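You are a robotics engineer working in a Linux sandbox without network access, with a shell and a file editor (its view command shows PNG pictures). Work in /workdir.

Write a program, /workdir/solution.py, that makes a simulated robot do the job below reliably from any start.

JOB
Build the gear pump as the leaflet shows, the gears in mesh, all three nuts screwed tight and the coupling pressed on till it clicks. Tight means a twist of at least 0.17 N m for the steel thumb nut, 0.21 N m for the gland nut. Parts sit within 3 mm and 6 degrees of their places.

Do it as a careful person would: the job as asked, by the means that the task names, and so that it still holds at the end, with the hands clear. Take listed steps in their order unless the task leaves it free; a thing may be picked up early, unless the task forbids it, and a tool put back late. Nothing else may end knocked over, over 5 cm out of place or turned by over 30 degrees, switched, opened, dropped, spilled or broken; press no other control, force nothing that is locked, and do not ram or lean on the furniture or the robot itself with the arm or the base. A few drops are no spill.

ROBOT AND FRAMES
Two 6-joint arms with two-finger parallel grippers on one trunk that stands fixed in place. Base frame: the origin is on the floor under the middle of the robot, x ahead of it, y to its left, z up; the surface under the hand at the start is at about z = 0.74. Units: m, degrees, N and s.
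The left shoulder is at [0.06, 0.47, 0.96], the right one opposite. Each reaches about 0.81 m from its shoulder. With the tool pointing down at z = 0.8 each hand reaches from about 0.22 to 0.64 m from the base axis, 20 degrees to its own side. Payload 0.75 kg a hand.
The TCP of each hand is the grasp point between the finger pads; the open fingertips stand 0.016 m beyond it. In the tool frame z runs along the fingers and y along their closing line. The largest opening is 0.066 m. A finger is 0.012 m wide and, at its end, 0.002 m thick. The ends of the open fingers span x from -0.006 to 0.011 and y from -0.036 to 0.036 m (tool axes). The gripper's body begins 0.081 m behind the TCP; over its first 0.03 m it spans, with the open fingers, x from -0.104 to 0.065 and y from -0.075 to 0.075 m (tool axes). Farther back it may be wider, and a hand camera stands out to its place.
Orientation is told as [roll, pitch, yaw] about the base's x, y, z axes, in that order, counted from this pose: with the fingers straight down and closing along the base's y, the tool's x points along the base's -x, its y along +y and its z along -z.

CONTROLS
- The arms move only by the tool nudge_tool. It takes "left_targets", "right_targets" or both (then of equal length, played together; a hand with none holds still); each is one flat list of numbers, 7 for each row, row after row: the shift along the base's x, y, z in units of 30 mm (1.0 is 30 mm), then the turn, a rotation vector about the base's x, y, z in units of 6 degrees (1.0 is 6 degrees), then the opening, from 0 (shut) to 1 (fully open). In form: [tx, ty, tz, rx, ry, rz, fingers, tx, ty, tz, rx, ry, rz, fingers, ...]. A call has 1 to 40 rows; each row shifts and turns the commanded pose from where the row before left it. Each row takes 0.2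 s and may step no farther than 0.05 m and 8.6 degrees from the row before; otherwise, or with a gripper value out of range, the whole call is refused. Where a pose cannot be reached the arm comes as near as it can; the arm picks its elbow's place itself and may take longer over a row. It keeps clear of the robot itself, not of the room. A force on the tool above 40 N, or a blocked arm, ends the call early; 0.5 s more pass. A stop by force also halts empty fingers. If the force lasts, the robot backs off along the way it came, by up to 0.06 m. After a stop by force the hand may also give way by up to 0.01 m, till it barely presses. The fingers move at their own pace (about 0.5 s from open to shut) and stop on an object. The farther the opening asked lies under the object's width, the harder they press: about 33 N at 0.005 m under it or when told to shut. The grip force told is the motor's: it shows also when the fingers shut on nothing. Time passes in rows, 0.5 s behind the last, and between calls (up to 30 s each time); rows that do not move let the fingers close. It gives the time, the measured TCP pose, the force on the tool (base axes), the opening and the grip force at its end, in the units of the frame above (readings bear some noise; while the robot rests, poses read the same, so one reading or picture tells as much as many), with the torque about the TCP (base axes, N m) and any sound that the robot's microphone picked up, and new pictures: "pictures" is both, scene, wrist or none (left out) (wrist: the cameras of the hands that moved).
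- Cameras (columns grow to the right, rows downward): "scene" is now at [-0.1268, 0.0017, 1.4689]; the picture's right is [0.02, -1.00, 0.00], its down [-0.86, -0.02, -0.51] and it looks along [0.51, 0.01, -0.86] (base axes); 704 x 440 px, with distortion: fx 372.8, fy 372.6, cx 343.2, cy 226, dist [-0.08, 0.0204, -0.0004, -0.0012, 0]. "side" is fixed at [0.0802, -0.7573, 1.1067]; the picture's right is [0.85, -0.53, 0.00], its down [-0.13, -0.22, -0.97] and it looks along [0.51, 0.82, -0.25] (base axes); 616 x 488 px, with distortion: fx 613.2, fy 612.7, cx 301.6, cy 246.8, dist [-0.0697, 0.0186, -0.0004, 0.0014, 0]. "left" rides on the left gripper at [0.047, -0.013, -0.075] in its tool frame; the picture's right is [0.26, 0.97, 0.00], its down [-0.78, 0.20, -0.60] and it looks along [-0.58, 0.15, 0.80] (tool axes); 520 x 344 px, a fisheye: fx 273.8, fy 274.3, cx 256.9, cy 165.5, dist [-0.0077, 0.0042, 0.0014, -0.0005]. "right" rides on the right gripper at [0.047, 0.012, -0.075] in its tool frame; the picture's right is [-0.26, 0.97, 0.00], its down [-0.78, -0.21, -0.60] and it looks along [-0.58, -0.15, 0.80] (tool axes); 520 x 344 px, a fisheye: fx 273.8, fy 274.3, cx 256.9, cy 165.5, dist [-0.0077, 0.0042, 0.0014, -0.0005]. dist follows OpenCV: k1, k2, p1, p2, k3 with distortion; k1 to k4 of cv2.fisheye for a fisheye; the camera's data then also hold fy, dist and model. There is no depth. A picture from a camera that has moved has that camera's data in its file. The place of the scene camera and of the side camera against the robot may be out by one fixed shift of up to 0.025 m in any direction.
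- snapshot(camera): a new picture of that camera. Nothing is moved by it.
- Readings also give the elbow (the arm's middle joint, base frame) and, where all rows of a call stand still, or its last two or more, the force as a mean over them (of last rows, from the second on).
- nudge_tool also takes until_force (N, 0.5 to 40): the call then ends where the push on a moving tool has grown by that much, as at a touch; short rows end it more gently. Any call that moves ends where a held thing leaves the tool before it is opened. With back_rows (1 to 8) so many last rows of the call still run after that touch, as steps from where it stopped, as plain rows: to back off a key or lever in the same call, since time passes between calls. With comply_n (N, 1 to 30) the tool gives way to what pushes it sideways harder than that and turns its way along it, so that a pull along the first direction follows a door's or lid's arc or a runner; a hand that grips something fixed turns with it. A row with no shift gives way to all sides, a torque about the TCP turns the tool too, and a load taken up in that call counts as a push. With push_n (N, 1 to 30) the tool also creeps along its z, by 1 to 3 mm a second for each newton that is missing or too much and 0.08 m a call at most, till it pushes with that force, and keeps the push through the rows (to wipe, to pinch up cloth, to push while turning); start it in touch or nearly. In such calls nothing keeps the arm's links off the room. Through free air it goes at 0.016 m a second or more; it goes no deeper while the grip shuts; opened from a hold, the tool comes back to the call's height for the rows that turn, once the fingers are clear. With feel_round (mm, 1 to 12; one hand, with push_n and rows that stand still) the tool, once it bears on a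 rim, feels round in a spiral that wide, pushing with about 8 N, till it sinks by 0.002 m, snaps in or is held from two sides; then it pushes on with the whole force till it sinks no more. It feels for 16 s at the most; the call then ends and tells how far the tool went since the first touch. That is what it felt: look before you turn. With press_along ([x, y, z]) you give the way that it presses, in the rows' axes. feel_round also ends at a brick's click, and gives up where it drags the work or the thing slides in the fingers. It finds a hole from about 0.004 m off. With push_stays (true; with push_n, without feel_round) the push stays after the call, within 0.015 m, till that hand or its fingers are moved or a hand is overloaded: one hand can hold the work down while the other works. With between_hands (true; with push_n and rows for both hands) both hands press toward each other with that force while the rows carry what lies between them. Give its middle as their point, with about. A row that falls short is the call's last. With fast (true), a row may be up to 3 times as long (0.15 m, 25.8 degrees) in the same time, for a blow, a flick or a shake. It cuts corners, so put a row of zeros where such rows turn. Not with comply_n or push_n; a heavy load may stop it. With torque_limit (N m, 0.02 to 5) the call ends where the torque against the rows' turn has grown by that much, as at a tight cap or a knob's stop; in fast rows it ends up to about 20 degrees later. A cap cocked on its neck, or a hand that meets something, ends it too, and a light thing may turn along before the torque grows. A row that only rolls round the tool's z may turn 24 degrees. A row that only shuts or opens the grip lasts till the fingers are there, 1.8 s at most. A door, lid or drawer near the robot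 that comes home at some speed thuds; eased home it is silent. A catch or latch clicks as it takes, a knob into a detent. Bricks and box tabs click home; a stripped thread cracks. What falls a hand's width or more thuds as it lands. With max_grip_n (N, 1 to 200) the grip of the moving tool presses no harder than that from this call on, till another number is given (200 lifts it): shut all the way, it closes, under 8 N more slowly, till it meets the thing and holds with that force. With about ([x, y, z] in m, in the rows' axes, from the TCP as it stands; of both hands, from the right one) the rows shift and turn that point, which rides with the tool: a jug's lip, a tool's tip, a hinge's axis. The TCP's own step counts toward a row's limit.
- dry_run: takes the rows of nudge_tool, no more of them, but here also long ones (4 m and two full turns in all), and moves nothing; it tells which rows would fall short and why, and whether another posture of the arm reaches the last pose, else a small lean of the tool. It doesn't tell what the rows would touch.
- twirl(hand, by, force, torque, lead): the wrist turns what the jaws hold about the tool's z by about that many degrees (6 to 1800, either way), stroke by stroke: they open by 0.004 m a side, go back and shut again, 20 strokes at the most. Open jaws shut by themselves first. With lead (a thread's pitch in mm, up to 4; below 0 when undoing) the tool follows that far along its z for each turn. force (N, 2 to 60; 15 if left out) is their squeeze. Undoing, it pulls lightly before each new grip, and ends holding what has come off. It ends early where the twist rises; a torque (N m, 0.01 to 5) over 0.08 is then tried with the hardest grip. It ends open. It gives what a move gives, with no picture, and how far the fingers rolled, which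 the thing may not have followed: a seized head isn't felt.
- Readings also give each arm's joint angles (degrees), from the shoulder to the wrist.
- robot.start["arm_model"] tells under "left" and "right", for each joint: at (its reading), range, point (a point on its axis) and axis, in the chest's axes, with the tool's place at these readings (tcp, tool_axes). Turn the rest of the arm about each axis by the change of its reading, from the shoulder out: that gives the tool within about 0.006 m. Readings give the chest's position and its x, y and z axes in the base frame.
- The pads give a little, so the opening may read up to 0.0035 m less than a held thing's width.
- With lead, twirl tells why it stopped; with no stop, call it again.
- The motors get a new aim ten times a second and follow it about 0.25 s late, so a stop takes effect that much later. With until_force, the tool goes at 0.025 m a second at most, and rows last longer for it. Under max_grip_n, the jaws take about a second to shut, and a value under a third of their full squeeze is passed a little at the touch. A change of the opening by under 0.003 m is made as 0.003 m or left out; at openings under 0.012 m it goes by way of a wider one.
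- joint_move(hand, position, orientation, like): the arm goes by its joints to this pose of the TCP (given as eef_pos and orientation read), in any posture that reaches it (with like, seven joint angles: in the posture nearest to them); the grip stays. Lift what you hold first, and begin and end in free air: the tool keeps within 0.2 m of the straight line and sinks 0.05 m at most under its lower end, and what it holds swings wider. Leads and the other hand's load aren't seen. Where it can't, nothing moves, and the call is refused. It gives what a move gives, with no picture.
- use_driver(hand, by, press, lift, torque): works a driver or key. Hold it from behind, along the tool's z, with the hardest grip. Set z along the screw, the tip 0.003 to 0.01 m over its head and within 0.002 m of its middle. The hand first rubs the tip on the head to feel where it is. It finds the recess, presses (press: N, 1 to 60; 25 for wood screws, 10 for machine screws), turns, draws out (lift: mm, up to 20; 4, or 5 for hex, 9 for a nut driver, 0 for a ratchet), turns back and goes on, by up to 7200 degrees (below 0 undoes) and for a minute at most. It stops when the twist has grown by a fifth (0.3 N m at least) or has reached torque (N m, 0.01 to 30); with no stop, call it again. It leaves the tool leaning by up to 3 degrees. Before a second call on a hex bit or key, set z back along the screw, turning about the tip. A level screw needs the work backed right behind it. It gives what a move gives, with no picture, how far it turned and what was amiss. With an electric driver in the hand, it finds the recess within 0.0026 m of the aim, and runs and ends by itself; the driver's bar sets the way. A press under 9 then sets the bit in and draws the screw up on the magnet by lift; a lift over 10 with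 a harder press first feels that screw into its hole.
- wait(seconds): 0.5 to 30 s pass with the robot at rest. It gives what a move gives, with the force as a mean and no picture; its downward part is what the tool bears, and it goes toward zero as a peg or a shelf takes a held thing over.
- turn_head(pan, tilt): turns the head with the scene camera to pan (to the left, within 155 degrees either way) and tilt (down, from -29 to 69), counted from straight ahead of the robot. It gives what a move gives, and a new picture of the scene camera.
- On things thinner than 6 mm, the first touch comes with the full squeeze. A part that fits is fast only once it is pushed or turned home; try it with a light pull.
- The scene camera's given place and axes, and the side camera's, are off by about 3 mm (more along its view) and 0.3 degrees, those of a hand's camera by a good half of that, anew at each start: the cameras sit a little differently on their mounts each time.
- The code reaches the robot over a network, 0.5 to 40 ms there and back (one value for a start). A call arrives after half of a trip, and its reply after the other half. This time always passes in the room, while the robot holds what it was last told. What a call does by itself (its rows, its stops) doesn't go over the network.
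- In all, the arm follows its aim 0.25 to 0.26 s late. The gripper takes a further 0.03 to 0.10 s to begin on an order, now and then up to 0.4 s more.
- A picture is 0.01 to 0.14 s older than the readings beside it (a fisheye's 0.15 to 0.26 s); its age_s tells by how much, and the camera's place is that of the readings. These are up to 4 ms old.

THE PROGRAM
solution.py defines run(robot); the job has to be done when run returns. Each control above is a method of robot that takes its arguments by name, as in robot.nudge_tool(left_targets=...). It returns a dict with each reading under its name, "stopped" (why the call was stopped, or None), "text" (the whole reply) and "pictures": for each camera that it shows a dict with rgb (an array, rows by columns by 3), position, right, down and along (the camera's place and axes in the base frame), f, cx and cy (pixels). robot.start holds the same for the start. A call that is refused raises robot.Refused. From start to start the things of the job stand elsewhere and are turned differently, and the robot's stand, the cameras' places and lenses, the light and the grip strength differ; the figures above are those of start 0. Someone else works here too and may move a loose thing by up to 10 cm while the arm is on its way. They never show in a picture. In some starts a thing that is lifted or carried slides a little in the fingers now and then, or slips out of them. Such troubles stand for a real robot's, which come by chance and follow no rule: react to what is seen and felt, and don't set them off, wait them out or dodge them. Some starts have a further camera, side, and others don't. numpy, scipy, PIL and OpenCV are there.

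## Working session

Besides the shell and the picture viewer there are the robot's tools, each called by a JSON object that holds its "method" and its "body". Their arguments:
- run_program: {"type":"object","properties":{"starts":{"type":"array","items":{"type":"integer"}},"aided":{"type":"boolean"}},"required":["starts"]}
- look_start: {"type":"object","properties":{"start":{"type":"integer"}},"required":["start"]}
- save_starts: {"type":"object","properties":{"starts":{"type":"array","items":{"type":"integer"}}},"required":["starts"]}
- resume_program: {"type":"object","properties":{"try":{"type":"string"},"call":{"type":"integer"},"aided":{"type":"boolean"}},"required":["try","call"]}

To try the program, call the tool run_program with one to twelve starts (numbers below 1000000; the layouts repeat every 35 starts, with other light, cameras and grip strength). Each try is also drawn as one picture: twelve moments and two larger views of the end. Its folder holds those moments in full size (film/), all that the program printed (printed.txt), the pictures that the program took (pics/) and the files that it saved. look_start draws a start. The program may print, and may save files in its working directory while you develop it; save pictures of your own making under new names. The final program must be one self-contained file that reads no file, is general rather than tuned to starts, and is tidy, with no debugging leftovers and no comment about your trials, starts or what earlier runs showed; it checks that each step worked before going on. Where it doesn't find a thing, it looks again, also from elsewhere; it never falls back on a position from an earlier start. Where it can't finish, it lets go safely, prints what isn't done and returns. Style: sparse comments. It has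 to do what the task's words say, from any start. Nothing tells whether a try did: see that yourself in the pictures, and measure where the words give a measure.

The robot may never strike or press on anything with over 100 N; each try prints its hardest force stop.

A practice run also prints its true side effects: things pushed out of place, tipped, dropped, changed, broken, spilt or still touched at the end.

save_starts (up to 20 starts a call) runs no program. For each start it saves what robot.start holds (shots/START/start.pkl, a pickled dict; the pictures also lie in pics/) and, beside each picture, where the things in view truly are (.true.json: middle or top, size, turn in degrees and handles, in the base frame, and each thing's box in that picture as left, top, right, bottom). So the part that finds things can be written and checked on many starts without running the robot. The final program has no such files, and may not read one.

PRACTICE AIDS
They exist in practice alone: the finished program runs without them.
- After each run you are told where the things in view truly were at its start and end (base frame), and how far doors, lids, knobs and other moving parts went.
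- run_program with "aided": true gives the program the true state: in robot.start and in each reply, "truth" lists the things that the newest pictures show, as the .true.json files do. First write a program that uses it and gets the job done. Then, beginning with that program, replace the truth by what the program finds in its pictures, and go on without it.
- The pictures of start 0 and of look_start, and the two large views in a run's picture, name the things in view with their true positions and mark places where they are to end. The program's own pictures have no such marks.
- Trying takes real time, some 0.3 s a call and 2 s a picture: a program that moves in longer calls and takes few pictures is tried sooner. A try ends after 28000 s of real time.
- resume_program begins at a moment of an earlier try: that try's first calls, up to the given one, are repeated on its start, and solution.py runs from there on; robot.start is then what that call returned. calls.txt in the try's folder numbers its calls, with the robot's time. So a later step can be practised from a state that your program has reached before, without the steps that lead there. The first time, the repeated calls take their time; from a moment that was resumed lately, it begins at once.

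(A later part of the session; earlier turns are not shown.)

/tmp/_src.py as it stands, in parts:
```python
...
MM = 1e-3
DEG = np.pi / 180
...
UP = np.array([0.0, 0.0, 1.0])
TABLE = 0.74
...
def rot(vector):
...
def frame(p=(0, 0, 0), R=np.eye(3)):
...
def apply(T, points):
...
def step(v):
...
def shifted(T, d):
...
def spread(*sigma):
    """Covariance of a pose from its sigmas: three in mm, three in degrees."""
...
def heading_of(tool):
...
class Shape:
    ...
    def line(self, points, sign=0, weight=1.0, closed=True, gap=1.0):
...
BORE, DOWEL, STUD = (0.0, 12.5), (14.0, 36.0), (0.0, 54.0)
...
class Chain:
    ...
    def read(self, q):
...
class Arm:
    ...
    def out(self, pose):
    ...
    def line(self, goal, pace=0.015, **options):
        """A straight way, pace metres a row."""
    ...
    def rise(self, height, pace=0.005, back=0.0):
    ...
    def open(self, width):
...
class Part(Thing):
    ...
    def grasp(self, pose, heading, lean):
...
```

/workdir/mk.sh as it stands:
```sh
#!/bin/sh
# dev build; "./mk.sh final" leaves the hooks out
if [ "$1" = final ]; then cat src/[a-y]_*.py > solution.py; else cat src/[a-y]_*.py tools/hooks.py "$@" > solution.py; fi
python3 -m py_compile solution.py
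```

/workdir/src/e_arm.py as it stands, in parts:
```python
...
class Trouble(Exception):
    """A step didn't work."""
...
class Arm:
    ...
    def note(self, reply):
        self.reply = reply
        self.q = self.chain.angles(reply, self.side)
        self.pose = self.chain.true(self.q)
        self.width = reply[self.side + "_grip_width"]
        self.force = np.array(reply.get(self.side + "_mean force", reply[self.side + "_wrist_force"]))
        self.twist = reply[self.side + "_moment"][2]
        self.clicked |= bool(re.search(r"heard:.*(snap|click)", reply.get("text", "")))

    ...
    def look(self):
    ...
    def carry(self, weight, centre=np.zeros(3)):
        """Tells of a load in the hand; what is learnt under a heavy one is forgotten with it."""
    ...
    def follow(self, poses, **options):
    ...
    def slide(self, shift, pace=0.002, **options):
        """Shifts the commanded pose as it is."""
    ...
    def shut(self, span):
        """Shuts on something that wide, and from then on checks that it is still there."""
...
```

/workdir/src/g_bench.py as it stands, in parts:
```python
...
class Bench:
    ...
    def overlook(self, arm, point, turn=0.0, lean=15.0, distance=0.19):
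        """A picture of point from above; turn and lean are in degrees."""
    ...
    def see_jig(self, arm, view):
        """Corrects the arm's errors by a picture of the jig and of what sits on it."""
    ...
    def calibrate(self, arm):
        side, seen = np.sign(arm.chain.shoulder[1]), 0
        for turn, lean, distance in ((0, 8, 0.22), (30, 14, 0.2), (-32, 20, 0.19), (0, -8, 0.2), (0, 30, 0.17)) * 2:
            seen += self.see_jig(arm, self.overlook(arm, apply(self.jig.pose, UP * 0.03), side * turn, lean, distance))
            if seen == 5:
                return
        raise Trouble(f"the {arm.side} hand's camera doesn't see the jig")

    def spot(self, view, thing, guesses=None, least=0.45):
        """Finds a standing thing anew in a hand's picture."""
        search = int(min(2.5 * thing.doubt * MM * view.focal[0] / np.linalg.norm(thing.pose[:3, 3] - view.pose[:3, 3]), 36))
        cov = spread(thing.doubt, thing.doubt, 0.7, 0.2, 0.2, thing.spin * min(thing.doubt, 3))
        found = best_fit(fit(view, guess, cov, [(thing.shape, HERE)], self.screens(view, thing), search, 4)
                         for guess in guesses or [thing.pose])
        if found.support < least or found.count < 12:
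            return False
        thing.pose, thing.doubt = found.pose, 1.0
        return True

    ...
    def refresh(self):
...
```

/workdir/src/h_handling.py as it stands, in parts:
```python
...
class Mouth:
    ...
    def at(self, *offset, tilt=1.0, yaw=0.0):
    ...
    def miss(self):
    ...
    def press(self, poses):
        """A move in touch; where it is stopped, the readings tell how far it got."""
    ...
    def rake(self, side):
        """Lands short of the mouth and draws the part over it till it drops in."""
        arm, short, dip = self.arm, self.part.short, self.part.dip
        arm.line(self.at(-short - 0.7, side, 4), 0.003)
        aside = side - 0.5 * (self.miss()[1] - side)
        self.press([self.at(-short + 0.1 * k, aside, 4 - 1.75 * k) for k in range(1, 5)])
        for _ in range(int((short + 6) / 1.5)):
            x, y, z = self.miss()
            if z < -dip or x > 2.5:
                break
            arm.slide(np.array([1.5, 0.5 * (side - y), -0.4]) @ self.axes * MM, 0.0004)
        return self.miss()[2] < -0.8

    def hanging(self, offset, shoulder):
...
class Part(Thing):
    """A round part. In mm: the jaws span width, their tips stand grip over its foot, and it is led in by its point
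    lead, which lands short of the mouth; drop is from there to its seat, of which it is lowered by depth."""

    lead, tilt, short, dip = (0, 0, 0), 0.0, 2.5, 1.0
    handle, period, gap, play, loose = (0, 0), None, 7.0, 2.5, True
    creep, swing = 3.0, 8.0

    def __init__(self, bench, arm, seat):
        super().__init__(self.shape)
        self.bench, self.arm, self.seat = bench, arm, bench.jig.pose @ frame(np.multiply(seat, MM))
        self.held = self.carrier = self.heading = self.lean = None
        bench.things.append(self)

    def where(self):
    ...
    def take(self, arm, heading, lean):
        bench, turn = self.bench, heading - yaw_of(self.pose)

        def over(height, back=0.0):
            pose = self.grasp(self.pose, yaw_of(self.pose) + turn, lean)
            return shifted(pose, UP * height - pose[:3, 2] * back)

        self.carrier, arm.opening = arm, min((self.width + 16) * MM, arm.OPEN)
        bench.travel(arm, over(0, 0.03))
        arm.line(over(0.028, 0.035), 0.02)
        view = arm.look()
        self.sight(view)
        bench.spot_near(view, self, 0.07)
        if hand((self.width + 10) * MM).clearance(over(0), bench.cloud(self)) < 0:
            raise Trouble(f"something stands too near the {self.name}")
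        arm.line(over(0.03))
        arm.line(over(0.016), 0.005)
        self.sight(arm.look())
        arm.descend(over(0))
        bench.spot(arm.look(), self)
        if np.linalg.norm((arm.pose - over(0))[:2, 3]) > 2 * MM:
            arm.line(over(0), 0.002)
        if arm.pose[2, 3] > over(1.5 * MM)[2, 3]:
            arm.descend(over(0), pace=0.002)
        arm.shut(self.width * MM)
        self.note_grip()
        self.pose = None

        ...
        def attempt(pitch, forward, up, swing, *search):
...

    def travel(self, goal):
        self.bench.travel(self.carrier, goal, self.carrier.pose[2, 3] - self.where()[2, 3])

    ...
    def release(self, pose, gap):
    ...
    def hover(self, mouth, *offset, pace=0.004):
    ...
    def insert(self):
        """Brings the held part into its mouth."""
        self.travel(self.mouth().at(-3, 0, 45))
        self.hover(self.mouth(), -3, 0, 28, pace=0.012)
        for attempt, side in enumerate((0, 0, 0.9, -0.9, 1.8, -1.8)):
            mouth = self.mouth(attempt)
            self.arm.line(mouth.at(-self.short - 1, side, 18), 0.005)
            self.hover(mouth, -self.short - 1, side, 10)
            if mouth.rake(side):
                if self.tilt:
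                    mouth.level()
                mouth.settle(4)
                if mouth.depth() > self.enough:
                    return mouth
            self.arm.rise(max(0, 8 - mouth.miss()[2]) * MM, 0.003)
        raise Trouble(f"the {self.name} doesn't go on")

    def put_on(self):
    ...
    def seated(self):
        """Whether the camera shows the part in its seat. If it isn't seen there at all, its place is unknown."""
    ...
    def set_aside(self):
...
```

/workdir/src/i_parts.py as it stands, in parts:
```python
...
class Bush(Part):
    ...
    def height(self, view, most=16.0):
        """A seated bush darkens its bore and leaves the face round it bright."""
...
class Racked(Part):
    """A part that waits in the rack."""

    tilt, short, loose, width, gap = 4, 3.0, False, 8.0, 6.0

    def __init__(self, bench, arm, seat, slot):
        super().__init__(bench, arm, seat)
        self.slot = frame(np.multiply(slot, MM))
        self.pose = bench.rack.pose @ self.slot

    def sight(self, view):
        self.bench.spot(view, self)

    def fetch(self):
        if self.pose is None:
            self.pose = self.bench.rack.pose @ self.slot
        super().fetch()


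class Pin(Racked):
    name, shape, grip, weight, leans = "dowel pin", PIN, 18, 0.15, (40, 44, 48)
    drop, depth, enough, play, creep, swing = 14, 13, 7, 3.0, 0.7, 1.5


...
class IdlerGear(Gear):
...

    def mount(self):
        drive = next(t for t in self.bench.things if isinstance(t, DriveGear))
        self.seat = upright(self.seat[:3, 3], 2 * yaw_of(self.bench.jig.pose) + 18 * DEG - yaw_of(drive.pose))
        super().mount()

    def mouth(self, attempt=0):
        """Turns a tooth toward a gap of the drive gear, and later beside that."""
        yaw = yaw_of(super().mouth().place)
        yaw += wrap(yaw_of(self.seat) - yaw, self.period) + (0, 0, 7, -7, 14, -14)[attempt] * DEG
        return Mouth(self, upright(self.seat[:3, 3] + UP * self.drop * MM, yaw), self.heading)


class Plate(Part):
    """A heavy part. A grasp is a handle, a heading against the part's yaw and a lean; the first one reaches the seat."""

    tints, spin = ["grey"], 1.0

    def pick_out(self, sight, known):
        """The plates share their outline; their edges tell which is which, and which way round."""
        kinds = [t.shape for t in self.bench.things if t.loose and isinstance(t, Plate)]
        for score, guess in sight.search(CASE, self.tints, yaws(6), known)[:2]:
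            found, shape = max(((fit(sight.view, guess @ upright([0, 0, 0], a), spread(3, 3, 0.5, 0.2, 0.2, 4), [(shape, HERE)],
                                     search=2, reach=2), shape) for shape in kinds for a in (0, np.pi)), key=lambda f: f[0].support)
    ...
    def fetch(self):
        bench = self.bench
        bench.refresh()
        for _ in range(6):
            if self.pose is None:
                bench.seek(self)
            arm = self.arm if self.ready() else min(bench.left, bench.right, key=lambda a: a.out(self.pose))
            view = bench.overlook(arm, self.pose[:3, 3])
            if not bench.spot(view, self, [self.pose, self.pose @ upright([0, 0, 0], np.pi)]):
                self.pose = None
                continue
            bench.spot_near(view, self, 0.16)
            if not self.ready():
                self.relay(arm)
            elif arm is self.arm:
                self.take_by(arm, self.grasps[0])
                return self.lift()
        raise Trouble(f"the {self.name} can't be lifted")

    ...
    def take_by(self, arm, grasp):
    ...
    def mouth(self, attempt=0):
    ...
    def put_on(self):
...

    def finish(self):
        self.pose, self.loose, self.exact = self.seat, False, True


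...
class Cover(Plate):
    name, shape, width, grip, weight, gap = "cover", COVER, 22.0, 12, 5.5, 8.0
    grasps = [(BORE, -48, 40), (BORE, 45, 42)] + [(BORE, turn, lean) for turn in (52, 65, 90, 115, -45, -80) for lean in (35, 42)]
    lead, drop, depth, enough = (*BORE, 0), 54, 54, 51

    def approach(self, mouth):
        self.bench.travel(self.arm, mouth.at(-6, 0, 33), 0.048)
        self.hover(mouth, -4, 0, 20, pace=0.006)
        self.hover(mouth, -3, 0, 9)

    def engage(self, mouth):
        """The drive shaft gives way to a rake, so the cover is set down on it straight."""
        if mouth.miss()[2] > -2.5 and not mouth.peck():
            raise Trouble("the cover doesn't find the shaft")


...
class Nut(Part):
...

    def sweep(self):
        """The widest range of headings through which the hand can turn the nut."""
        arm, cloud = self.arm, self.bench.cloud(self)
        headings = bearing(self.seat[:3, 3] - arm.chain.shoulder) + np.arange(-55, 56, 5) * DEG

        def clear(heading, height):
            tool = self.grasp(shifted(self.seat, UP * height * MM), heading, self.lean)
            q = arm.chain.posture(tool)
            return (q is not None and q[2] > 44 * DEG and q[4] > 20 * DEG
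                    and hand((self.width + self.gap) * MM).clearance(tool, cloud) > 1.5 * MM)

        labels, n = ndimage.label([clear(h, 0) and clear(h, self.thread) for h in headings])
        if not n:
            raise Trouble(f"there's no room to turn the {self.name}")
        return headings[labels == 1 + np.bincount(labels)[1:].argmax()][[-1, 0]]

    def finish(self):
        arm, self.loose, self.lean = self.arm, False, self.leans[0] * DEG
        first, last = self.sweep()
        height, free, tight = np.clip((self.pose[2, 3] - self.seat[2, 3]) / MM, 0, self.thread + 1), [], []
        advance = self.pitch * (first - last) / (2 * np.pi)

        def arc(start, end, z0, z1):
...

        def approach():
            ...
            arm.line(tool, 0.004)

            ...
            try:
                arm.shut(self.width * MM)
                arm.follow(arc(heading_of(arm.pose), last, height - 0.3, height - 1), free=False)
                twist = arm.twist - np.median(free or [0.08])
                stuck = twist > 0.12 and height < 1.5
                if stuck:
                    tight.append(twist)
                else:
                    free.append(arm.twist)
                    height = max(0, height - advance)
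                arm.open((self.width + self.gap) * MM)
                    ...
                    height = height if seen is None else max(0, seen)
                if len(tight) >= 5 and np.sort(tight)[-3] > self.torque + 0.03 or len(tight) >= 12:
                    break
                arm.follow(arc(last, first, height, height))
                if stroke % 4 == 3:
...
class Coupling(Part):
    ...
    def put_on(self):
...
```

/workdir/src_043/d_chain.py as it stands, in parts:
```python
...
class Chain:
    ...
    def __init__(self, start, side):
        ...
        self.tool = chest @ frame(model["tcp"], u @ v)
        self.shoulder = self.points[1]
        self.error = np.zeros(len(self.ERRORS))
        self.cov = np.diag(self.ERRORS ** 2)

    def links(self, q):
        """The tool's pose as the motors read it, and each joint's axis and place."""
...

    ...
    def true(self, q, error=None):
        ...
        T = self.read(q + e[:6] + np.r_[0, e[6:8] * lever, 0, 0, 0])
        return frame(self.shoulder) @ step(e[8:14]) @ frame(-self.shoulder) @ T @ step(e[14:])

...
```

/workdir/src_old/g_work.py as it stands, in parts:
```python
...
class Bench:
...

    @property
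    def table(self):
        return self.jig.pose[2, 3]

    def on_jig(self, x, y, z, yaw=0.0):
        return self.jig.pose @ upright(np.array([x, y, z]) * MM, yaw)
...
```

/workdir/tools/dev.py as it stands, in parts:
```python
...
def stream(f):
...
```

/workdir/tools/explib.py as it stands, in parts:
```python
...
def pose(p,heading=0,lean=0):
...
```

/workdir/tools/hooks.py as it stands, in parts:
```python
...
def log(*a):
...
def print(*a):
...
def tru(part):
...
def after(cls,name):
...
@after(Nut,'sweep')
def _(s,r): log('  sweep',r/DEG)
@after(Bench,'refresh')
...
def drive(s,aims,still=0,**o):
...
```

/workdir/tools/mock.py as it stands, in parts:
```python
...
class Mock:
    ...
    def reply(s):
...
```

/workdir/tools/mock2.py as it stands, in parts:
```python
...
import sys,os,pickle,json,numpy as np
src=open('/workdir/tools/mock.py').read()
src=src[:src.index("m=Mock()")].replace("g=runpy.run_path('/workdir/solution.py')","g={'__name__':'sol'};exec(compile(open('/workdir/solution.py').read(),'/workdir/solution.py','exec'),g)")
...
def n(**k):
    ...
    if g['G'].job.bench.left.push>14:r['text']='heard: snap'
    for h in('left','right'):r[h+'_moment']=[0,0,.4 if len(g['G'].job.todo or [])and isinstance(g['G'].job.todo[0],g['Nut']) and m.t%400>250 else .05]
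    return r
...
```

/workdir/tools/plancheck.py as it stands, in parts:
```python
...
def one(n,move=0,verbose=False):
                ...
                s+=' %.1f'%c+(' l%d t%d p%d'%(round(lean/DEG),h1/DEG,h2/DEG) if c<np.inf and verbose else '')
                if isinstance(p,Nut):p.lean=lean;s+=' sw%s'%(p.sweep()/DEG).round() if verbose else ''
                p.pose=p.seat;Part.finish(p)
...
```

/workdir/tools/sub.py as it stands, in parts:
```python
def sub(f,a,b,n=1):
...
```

```bash
cd /workdir && rm -rf src_045 && cp -r src src_045 && cat > /tmp/fix1.py <<'E'
import sys;sys.path.insert(0,'/workdir/tools')
from sub import sub
# B
sub('src/d_chain.py',"        self.shoulder = self.points[1]\n","")
sub('src/d_chain.py','''    def links(self, q):''','''    @property
    def shoulder(self):
        return self.points[1] + self.error[8:11]

    def links(self, q):''')
sub('src/d_chain.py',"frame(self.shoulder) @ step(e[8:14]) @ frame(-self.shoulder) @ T","frame(self.points[1]) @ step(e[8:14]) @ frame(-self.points[1]) @ T")
sub('src/g_bench.py','''            seen += self.see_jig(arm, self.overlook(arm, apply(self.jig.pose, UP * 0.03), side * turn, lean, distance))
''','''            with contextlib.suppress(Trouble):
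                seen += self.see_jig(arm, self.overlook(arm, apply(self.jig.pose, UP * 0.03), side * turn, lean, distance))
''')
# D
sub('src/g_bench.py',"cov = spread(thing.doubt, thing.doubt, 0.7, 0.2, 0.2, thing.spin * min(thing.doubt, 3))",
 "tilt = max(0.2, 0.1 * thing.doubt)\n        cov = spread(thing.doubt, thing.doubt, max(0.7, 0.3 * thing.doubt), tilt, tilt, thing.spin * min(thing.doubt, 3))")
sub('src/h_handling.py','''        view = arm.look()
        self.sight(view)
''','''        view, self.doubt = arm.look(), max(self.doubt, self.stray)
        self.sight(view)
''')
sub('src/h_handling.py',"creep, swing = 3.0, 8.0","creep, swing, stray = 3.0, 8.0, 5.0")
sub('src/i_parts.py',"tilt, short, loose, width, gap = 4, 3.0, False, 8.0, 6.0","tilt, short, loose, width, gap, stray = 4, 3.0, False, 8.0, 6.0, 1.5")
# C
sub('src/h_handling.py','''            arm.slide(np.array([1.5, 0.5 * (side - y), -0.4]) @ self.axes * MM, 0.0004)
        return self.miss()[2] < -0.8
''','''            arm.slide(np.array([1.3, 0.5 * (side - y), -0.4]) @ self.axes * MM, 0.0004)
            if self.miss()[0] > -1:
                self.ease()
        return self.miss()[2] < -0.8

    def ease(self):
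        """Takes the load off the mouth's far wall, whose friction may be holding the part up."""
        aim, (x, y, z) = self.arm.aim, self.miss()
        if z > -self.part.dip:
            self.press([self.at(x - 0.8, y, z - k) for k in (2, 4)])
        if self.miss()[2] > -self.part.dip:
            self.arm.drive([aim])
''')
sub('src/h_handling.py',"for _ in range(int((short + 6) / 1.5)):","for _ in range(int((short + 6) / 1.3)):")
sub('src/h_handling.py','''            self.hover(mouth, -self.short - 1, side, 10)
            if mouth.rake(side):''','''            self.hover(mouth, -self.short - 1, side, 10)
            if self.loose and (attempt == 4 or attempt and self.swung() > 10 * DEG):
                break
            if mouth.rake(side):''')
sub('src/h_handling.py','''        raise Trouble(f"the {self.name} doesn't go on")
''','''        if self.loose:
            self.set_aside()
        raise Trouble(f"the {self.name} doesn't go on")
''')
sub('src/h_handling.py','''    def travel(self, goal):
        self.bench.travel(self.carrier''','''    def swung(self):
        return abs(np.arccos(-self.held[2, 2]) - self.lean)

    def travel(self, goal):
        self.bench.travel(self.carrier''')
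sub('src/i_parts.py',"= 14, 13, 7, 3.0, 0.7, 1.5","= 14, 13, 4.5, 3.0, 0.7, 1.5")
# E
sub('src/i_parts.py',"(*BORE, 0), 54, 54, 51","(*BORE, 0), 54, 54, 47")
sub('src/i_parts.py','''        bench = self.bench
        bench.refresh()
        for _ in range(6):''','''        bench = self.bench
        if self.pose is not None and self.pose[2, 3] > TABLE + 0.03:
            self.take_by(self.arm, self.grasps[0])
            return self.arm.carry(self.weight, apply(self.held, UP * 0.008))
        bench.refresh()
        for _ in range(6):''')
sub('src/i_parts.py','''    def finish(self):
        self.pose, self.loose, self.exact = self.seat, False, True
''','''    def height(self, view, most=None):
        return super().height(view, self.drop - self.enough + 6)

    def finish(self):
        self.pose, self.loose, self.exact = self.seat, False, True
''')
sub('src/h_handling.py','''    def mount(self):
        """Fetches the part and puts it on, till it is found in its seat."""
        for _ in range(7):
            try:
                if self.held is None:
                    self.fetch()
                elif self.carrier is not self.arm:
                    self.set_aside()
                    continue
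                self.put_on()
                if self.seated():
                    return self.finish()
            except Slipped as trouble:
                print(f"{self.name}: {trouble}")
                at_seat = self.held is not None and np.linalg.norm((self.where() - self.seat)[:2, 3]) < 0.02
                self.release(None if self.held is not None else self.pose, 14.0)
                if at_seat and self.seated():
                    return self.finish()
            except Trouble as trouble:
                print(f"{self.name}: {trouble}")
        raise Trouble(f"the {self.name} couldn't be put on")
''','''    def attempt(self):
        """Fetches the part and puts it on; tells whether it is then found in its seat."""
        try:
            if self.held is not None and self.carrier is not self.arm:
                self.set_aside()
            if self.held is None:
                self.fetch()
            self.put_on()
        except Slipped as trouble:
            print(f"{self.name}: {trouble}")
            at_seat = self.held is not None and np.linalg.norm((self.where() - self.seat)[:2, 3]) < 0.02
            self.release(None if self.held is not None else self.pose, 14.0)
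            if not at_seat:
                return False
        return self.seated()

    def mount(self):
        for _ in range(8):
            try:
                if self.attempt():
                    break
            except Trouble as trouble:
                print(f"{self.name}: {trouble}")
        else:
            raise Trouble(f"the {self.name} couldn't be put on")
        self.finish()
''')
# A
sub('src/e_arm.py','''        self.twist = reply[self.side + "_moment"][2]
''','''        self.roll_torque = self.pose[:3, 2] @ reply[self.side + "_moment"]
''')
sub('src/i_parts.py','''    def sweep(self):
        """The widest range of headings through which the hand can turn the nut."""''','''    def sweep(self, lean):
        """The widest range of headings through which the hand can turn the nut."""''')
sub('src/i_parts.py',"UP * height * MM), heading, self.lean)\n            q =","UP * height * MM), heading, lean)\n            q =")
sub('src/i_parts.py','''        if not n:
            raise Trouble(f"there's no room to turn the {self.name}")
        return headings[labels == 1 + np.bincount(labels)[1:].argmax()][[-1, 0]]
''','''        return headings[labels == 1 + np.bincount(labels)[1:].argmax()][[-1, 0]] if n else (0, 0)
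''')
sub('src/i_parts.py','''        arm, self.loose, self.lean = self.arm, False, self.leans[0] * DEG
        first, last = self.sweep()
''','''        arm, self.loose = self.arm, False
        first, last, self.lean = max(((*self.sweep(lean), lean) for lean in np.array([39, 42, 36, 45]) * DEG),
                                     key=lambda s: round((s[0] - s[1]) / DEG))
        if first - last < 25 * DEG:
            raise Trouble(f"there's no room to turn the {self.name}")
''')
sub('src/i_parts.py','''                arm.shut(self.width * MM)
                arm.follow(arc(heading_of(arm.pose), last, height - 0.3, height - 1), free=False)
                twist = arm.twist - np.median(free or [0.08])
                stuck = twist > 0.12 and height < 1.5
                if stuck:
                    tight.append(twist)
                else:
                    free.append(arm.twist)
''','''                # Once the pads slip, the twist rises and falls with the knurl, so it is read at several places.
                end = last + len(tight) % 4 * 5.5 * DEG
                arm.shut(self.width * MM)
                arm.follow(arc(heading_of(arm.pose), end, height - 0.3, height - 1), free=False)
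                twist = arm.roll_torque / -np.cos(self.lean)
                stuck = height < 1.5 and twist - np.median(free or [twist]) > 0.12
                if stuck:
                    tight.append(twist - np.median(free))
                else:
                    free.append(twist)
''')
sub('src/i_parts.py',"arm.follow(arc(last, first, height, height))","arm.follow(arc(end, first, height, height))")
sub('src/i_parts.py',"self.torque + 0.03 or","self.torque + 0.06 or")
sub('tools/hooks.py',"def _(s,r): log('  sweep',r/DEG)","def _(s,r,lean): log('  sweep',round(lean/DEG),np.array(r)/DEG)")
sub('tools/plancheck.py',"if isinstance(p,Nut):p.lean=lean;s+=' sw%s'%(p.sweep()/DEG).round() if verbose else ''","if isinstance(p,Nut):s+=' sw%s'%[round(-np.diff(p.sweep(a*DEG))[0]/DEG) for a in (36,39,42,45)] if verbose else ''")
sub('tools/mock2.py',"[0,0,.4 if","[0,0,.5 if")
E
python3 /tmp/fix1.py && ./mk.sh && python3 tools/plancheck.py 3 && (time python3 tools/mock2.py) 2>&1 | tail -8
```

```text
3 bush 1.5 l42 t-105 p-25 | bush 0.9 l42 t-115 p-15 | dowel 2.3 l48 t32 p-57 | dowel 1.3 l40 t49 p-53 | gear  g90,32 to 420,60,-20 | drive 0.4 l38 t-83 p-23 | idler 6.2 l45 t-101 p-1 | cover g52,42 drag167,0 g90,35 to 329,44,20 | thumb 0.5 l42 t119 p20 sw[50, 70, 70, 30] | thumb 0.4 l38 t1 p-12 sw[100, 110, 40, 35] | seal 0.3 l38 t-89 p-27 | gland relay r [0.34 0.  ] 0.3 l40 t-131 p-59 sw[70, 80, 90, 35] | coupl 0.3 l40 t-111 p-51
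#1000 the pump is built

real	0m35.272s
user	0m34.930s
sys	0m0.640s
```

```bash
cd /workdir && python3 - <<'E'
import sys;sys.path.insert(0,'tools')
from dev import *
for s in (1,2,4):
    D=[d for d in stream(f'runs/045_start{s}/drive.pkl') if d['by'].startswith('finish') and d['rows']]
    import collections
    G=collections.defaultdict(list)
    for d in D:
        if d['w']>.0295 and d['w']<.0305 or d['w']>.035: G[(d['side'],round(d['w'],2),round(heading_of(d['pose'])/DEG/10)*10)].append(d['pose'][:3,2]@d['M']/d['pose'][2,2])
    print(s,[(k,len(v),round(np.mean(v),3),round(np.std(v),3)) for k,v in G.items()])
    D=[d for d in stream(f'runs/045_start{s}/drive.pkl') if d['by'].startswith('open/finish')]
    G=collections.defaultdict(list)
    for d in D: G[(d['side'],round(d['w'],2),round(heading_of(d['pose'])/DEG/10)*10)].append(d['pose'][:3,2]@d['M']/d['pose'][2,2])
    print('  open',[(k,len(v),round(np.mean(v),3),round(np.std(v),3)) for k,v in G.items()])
E
```

```text
1 [(('right', 0.03, 70), 27, np.float64(0.093), np.float64(0.026)), (('right', 0.03, 80), 4, np.float64(0.096), np.float64(0.035)), (('left', 0.03, 10), 19, np.float64(0.045), np.float64(0.034)), (('left', 0.04, 0), 17, np.float64(0.079), np.float64(0.024))]
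  open [(('right', 0.03, 10), 22, np.float64(0.078), np.float64(0.025)), (('right', 0.03, 0), 27, np.float64(0.08), np.float64(0.025)), (('left', 0.03, -90), 26, np.float64(-0.032), np.float64(0.066)), (('left', 0.04, -80), 18, np.float64(-0.03), np.float64(0.08))]
2 [(('right', 0.03, 80), 45, np.float64(0.038), np.float64(0.05)), (('left', 0.03, 20), 30, np.float64(-0.003), np.float64(0.05)), (('left', 0.04, 0), 34, np.float64(0.053), np.float64(0.044))]
  open [(('right', 0.03, 0), 20, np.float64(0.052), np.float64(0.021)), (('right', 0.03, 10), 39, np.float64(0.04), np.float64(0.047)), (('left', 0.03, -90), 32, np.float64(-0.058), np.float64(0.026)), (('left', 0.04, -80), 34, np.float64(0.006), np.float64(0.047))]
4 [(('right', 0.03, 70), 2, np.float64(0.104), np.float64(0.022)), (('right', 0.03, 80), 7, np.float64(0.061), np.float64(0.023)), (('left', 0.03, 10), 6, np.float64(0.03), np.float64(0.044)), (('left', 0.04, 0), 17, np.float64(0.089), np.float64(0.024))]
  open [(('right', 0.03, 10), 20, np.float64(0.046), np.float64(0.034)), (('right', 0.03, 0), 16, np.float64(0.075), np.float64(0.022)), (('left', 0.03, -90), 26, np.float64(-0.01), np.float64(0.045)), (('left', 0.04, -80), 18, np.float64(0.015), np.float64(0.036))]
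```

```bash
cd /workdir && cat > tools/tw2.py <<'E'
import sys,re,glob;sys.path.insert(0,'/workdir/tools')
from dev import *
for dd in sorted(glob.glob(f'/workdir/runs/{sys.argv[1]}*')):
    D={d['n']:d for d in stream(dd+'/drive.pkl')}
    for b in open(dd+'/log.txt').read().split('STEP ')[1:]:
        if 'stroke t' in b:
            N=[int(n) for n in re.findall(r'#(\d+) stroke t',b)]
            R=[];O=[];Q=[]
            for n in N:
                if n+1 not in D: continue
                A=rot(UP*heading_of(D[n]['pose'])); R.append((np.array(D[n]['M'])-D[n+1]['M'])@A);O.append(D[n+1]['M']@A);Q.append((D[n+1]['q']-D[n]['q'])/DEG)
            R,O,Q=np.array(R),np.array(O),np.array(Q)
            print(dd[-7:],b[:5],D[N[0]]['side'][0],'free d',R[:9].mean(0),'open',O[:9].mean(0),'dq',Q[:9].mean(0)[3:],'| stuck d',R[-4:].mean(0),'open',O[-4:].mean(0),'dq',Q[-4:].mean(0)[3:])
E
python3 tools/tw2.py 045
```

```text
_start1 thumb r free d [ 0.23  0.18 -0.07] open [ 0.05 -0.15  0.14] dq [ 0.13  0.48 -0.09] | stuck d [0.13 0.2  0.08] open [ 0.06 -0.16  0.13] dq [0.08 0.44 0.07]
_start1 thumb l free d [ 0.16 -0.01  0.08] open [0.12 0.01 0.05] dq [0.13 0.5  0.04] | stuck d [0.15 0.05 0.34] open [ 0.02 -0.01  0.04] dq [ 0.1   0.28 -1.37]
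_start1 gland l free d [0.22 0.02 0.06] open [ 0.14 -0.02  0.06] dq [0.18 0.48 0.13] | stuck d [0.13 0.07 0.29] open [ 0.04 -0.07  0.08] dq [ 0.02  0.43 -1.38]
_start2 thumb r free d [ 0.18  0.14 -0.08] open [ 0.1  -0.15  0.14] dq [ 0.14  0.33 -0.04] | stuck d [0.04 0.11 0.1 ] open [ 0.12 -0.15  0.13] dq [0.23 0.59 0.11]
_start2 thumb l free d [ 0.43 -0.13  0.31] open [-0.13  0.14 -0.18] dq [ 0.02  0.1  -0.38] | stuck d [ 0.32 -0.16  0.5 ] open [-0.13  0.14 -0.15] dq [-0.01  0.08 -0.18]
_start2 gland l free d [ 0.4  -0.03  0.13] open [0.01 0.04 0.  ] dq [ 0.06  0.08 -0.11] | stuck d [ 0.24 -0.03  0.21] open [-0.05  0.03 -0.01] dq [-0.02  0.16 -0.06]
_start3 thumb r free d [ 0.1  -0.    0.02] open [0.15 0.   0.08] dq [ 0.    0.52 -0.16] | stuck d [-0.02  0.07  0.11] open [ 0.13 -0.05  0.13] dq [0.18 0.38 0.85]
_start3 thumb l free d [0.11 0.   0.  ] open [0.18 0.04 0.08] dq [0.1  0.55 0.07] | stuck d [ 0.28 -0.12  0.46] open [-0.11  0.13 -0.16] dq [-0.04  0.02 -0.2 ]
_start3 gland l free d [ 0.26 -0.03  0.06] open [0.14 0.03 0.02] dq [0.23 0.37 0.24] | stuck d [ 0.32 -0.05  0.58] open [-0.11  0.08 -0.1 ] dq [ 0.01  0.17 -0.08]
_start4 thumb r free d [ 0.23  0.16 -0.04] open [ 0.13 -0.19  0.18] dq [ 0.18  0.35 -0.11] | stuck d [0.1  0.14 0.27] open [ 0.14 -0.18  0.18] dq [ 0.13  0.23 -0.02]
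_start4 thumb l free d [ 0.57 -0.02  0.28] open [-0.19  0.11 -0.16] dq [ 0.04  0.05 -0.3 ] | stuck d [0.24 0.04 0.36] open [ 0.04 -0.01  0.08] dq [ 0.06  0.63 -1.59]
_start4 gland l free d [ 0.54 -0.05  0.2 ] open [-0.09  0.05 -0.07] dq [ 0.03  0.25 -0.12] | stuck d [0.05 0.13 0.42] open [ 0.16 -0.14  0.16] dq [-0.    0.81 -2.09]
_start6 thumb r free d [0.19 0.05 0.04] open [ 0.15 -0.05  0.09] dq [-0.07  0.3  -0.04] | stuck d [0.18 0.17 0.19] open [ 0.11 -0.17  0.18] dq [0.01 0.31 0.07]
_start6 thumb l free d [ 0.17 -0.02  0.07] open [0.13 0.05 0.03] dq [0.18 0.39 0.08] | stuck d [ 0.32 -0.1   0.46] open [-0.13  0.13 -0.14] dq [ 0.12 -0.07 -0.36]
_start6 gland l free d [0.24 0.02 0.04] open [ 0.1  -0.04  0.06] dq [0.12 0.51 0.17] | stuck d [ 0.44 -0.15  0.56] open [-0.12  0.1  -0.09] dq [ 0.07  0.13 -0.15]
```

```bash
cd /workdir && cat > probe1.py <<'E'

@after(Nut,'finish')
def _(s,r):
    arm=s.arm
    try:
        first,last=s.sweep(s.lean); top=min(first,last+51*DEG)
        g=lambda h,z=0.: s.grasp(shifted(s.seat,UP*z*MM),h,s.lean)
        arm.line(g(last,12),0.006); arm.line(g(last),0.004); out={}
        for shut in (0,1):
            arm.follow([g(h) for h in np.linspace(last,top,8)[1:]]); arm.look(); t0=tru(s)
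            if shut: arm.shut(s.width*MM)
            R=[]
            for h in np.linspace(top,last,15)[1:]:
                arm.follow([g(h,-.5)],free=False)
                R.append(np.r_[np.array(arm.reply[arm.side+'_moment'])@rot(UP*h),arm.width/MM,(heading_of(arm.pose)-h)/DEG])
            out[shut]=np.array(R)
        arm.open((s.width+s.gap)*MM); arm.look()
        d=out[1]-out[0]
        log('  PROBE',s.name,arm.side,'lean %.0f'%(s.lean/DEG),t0.split('|')[0][-12:],tru(s).split('|')[0][-12:])
        for k,n in enumerate(('Mh','My','Mz')): log('  PROBE  ',n,' '.join('%4.0f'%(100*v) for v in d[:,k]))
        log('  PROBE   w ',' '.join('%4.1f'%v for v in out[1][:,3])); log('  PROBE   lag',' '.join('%4.1f'%v for v in d[:,4]))
        arm.rise(0.012,0.008,0.025)
    except Trouble as e: log('  PROBE failed',e)
E
./mk.sh probe1.py && python3 tools/mock2.py 2>&1 | tail -3; grep PROBE /tmp/mock/log.txt | head
```

```text
#1086 the pump is built
  PROBE thumb nut right lean 42 TRUE unseen TRUE unseen
  PROBE   Mh    0    0    0    0    0    0    0    0    0    0    0    0    0    0
  PROBE   My    0    0    0    0    0    0    0    0    0    0    0    0    0    0
  PROBE   Mz    0    0    0    0    0    0    0    0    0    0    0    0    0    0
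  PROBE   w  22.0 22.0 22.0 22.0 22.0 22.0 22.0 22.0 22.0 22.0 22.0 22.0 22.0 22.0
  PROBE   lag  0.0  0.0  0.0  0.0  0.0  0.0  0.0  0.0  0.0  0.0  0.0  0.0  0.0  0.0
  PROBE thumb nut left lean 39 TRUE unseen TRUE unseen
  PROBE   Mh    0    0    0    0    0    0    0    0    0    0    0    0    0    0
  PROBE   My    0    0    0    0    0    0    0    0    0    0    0    0    0    0
  PROBE   Mz    0    0    0    0    0    0    0    0    0    0    0    0    0    0
```

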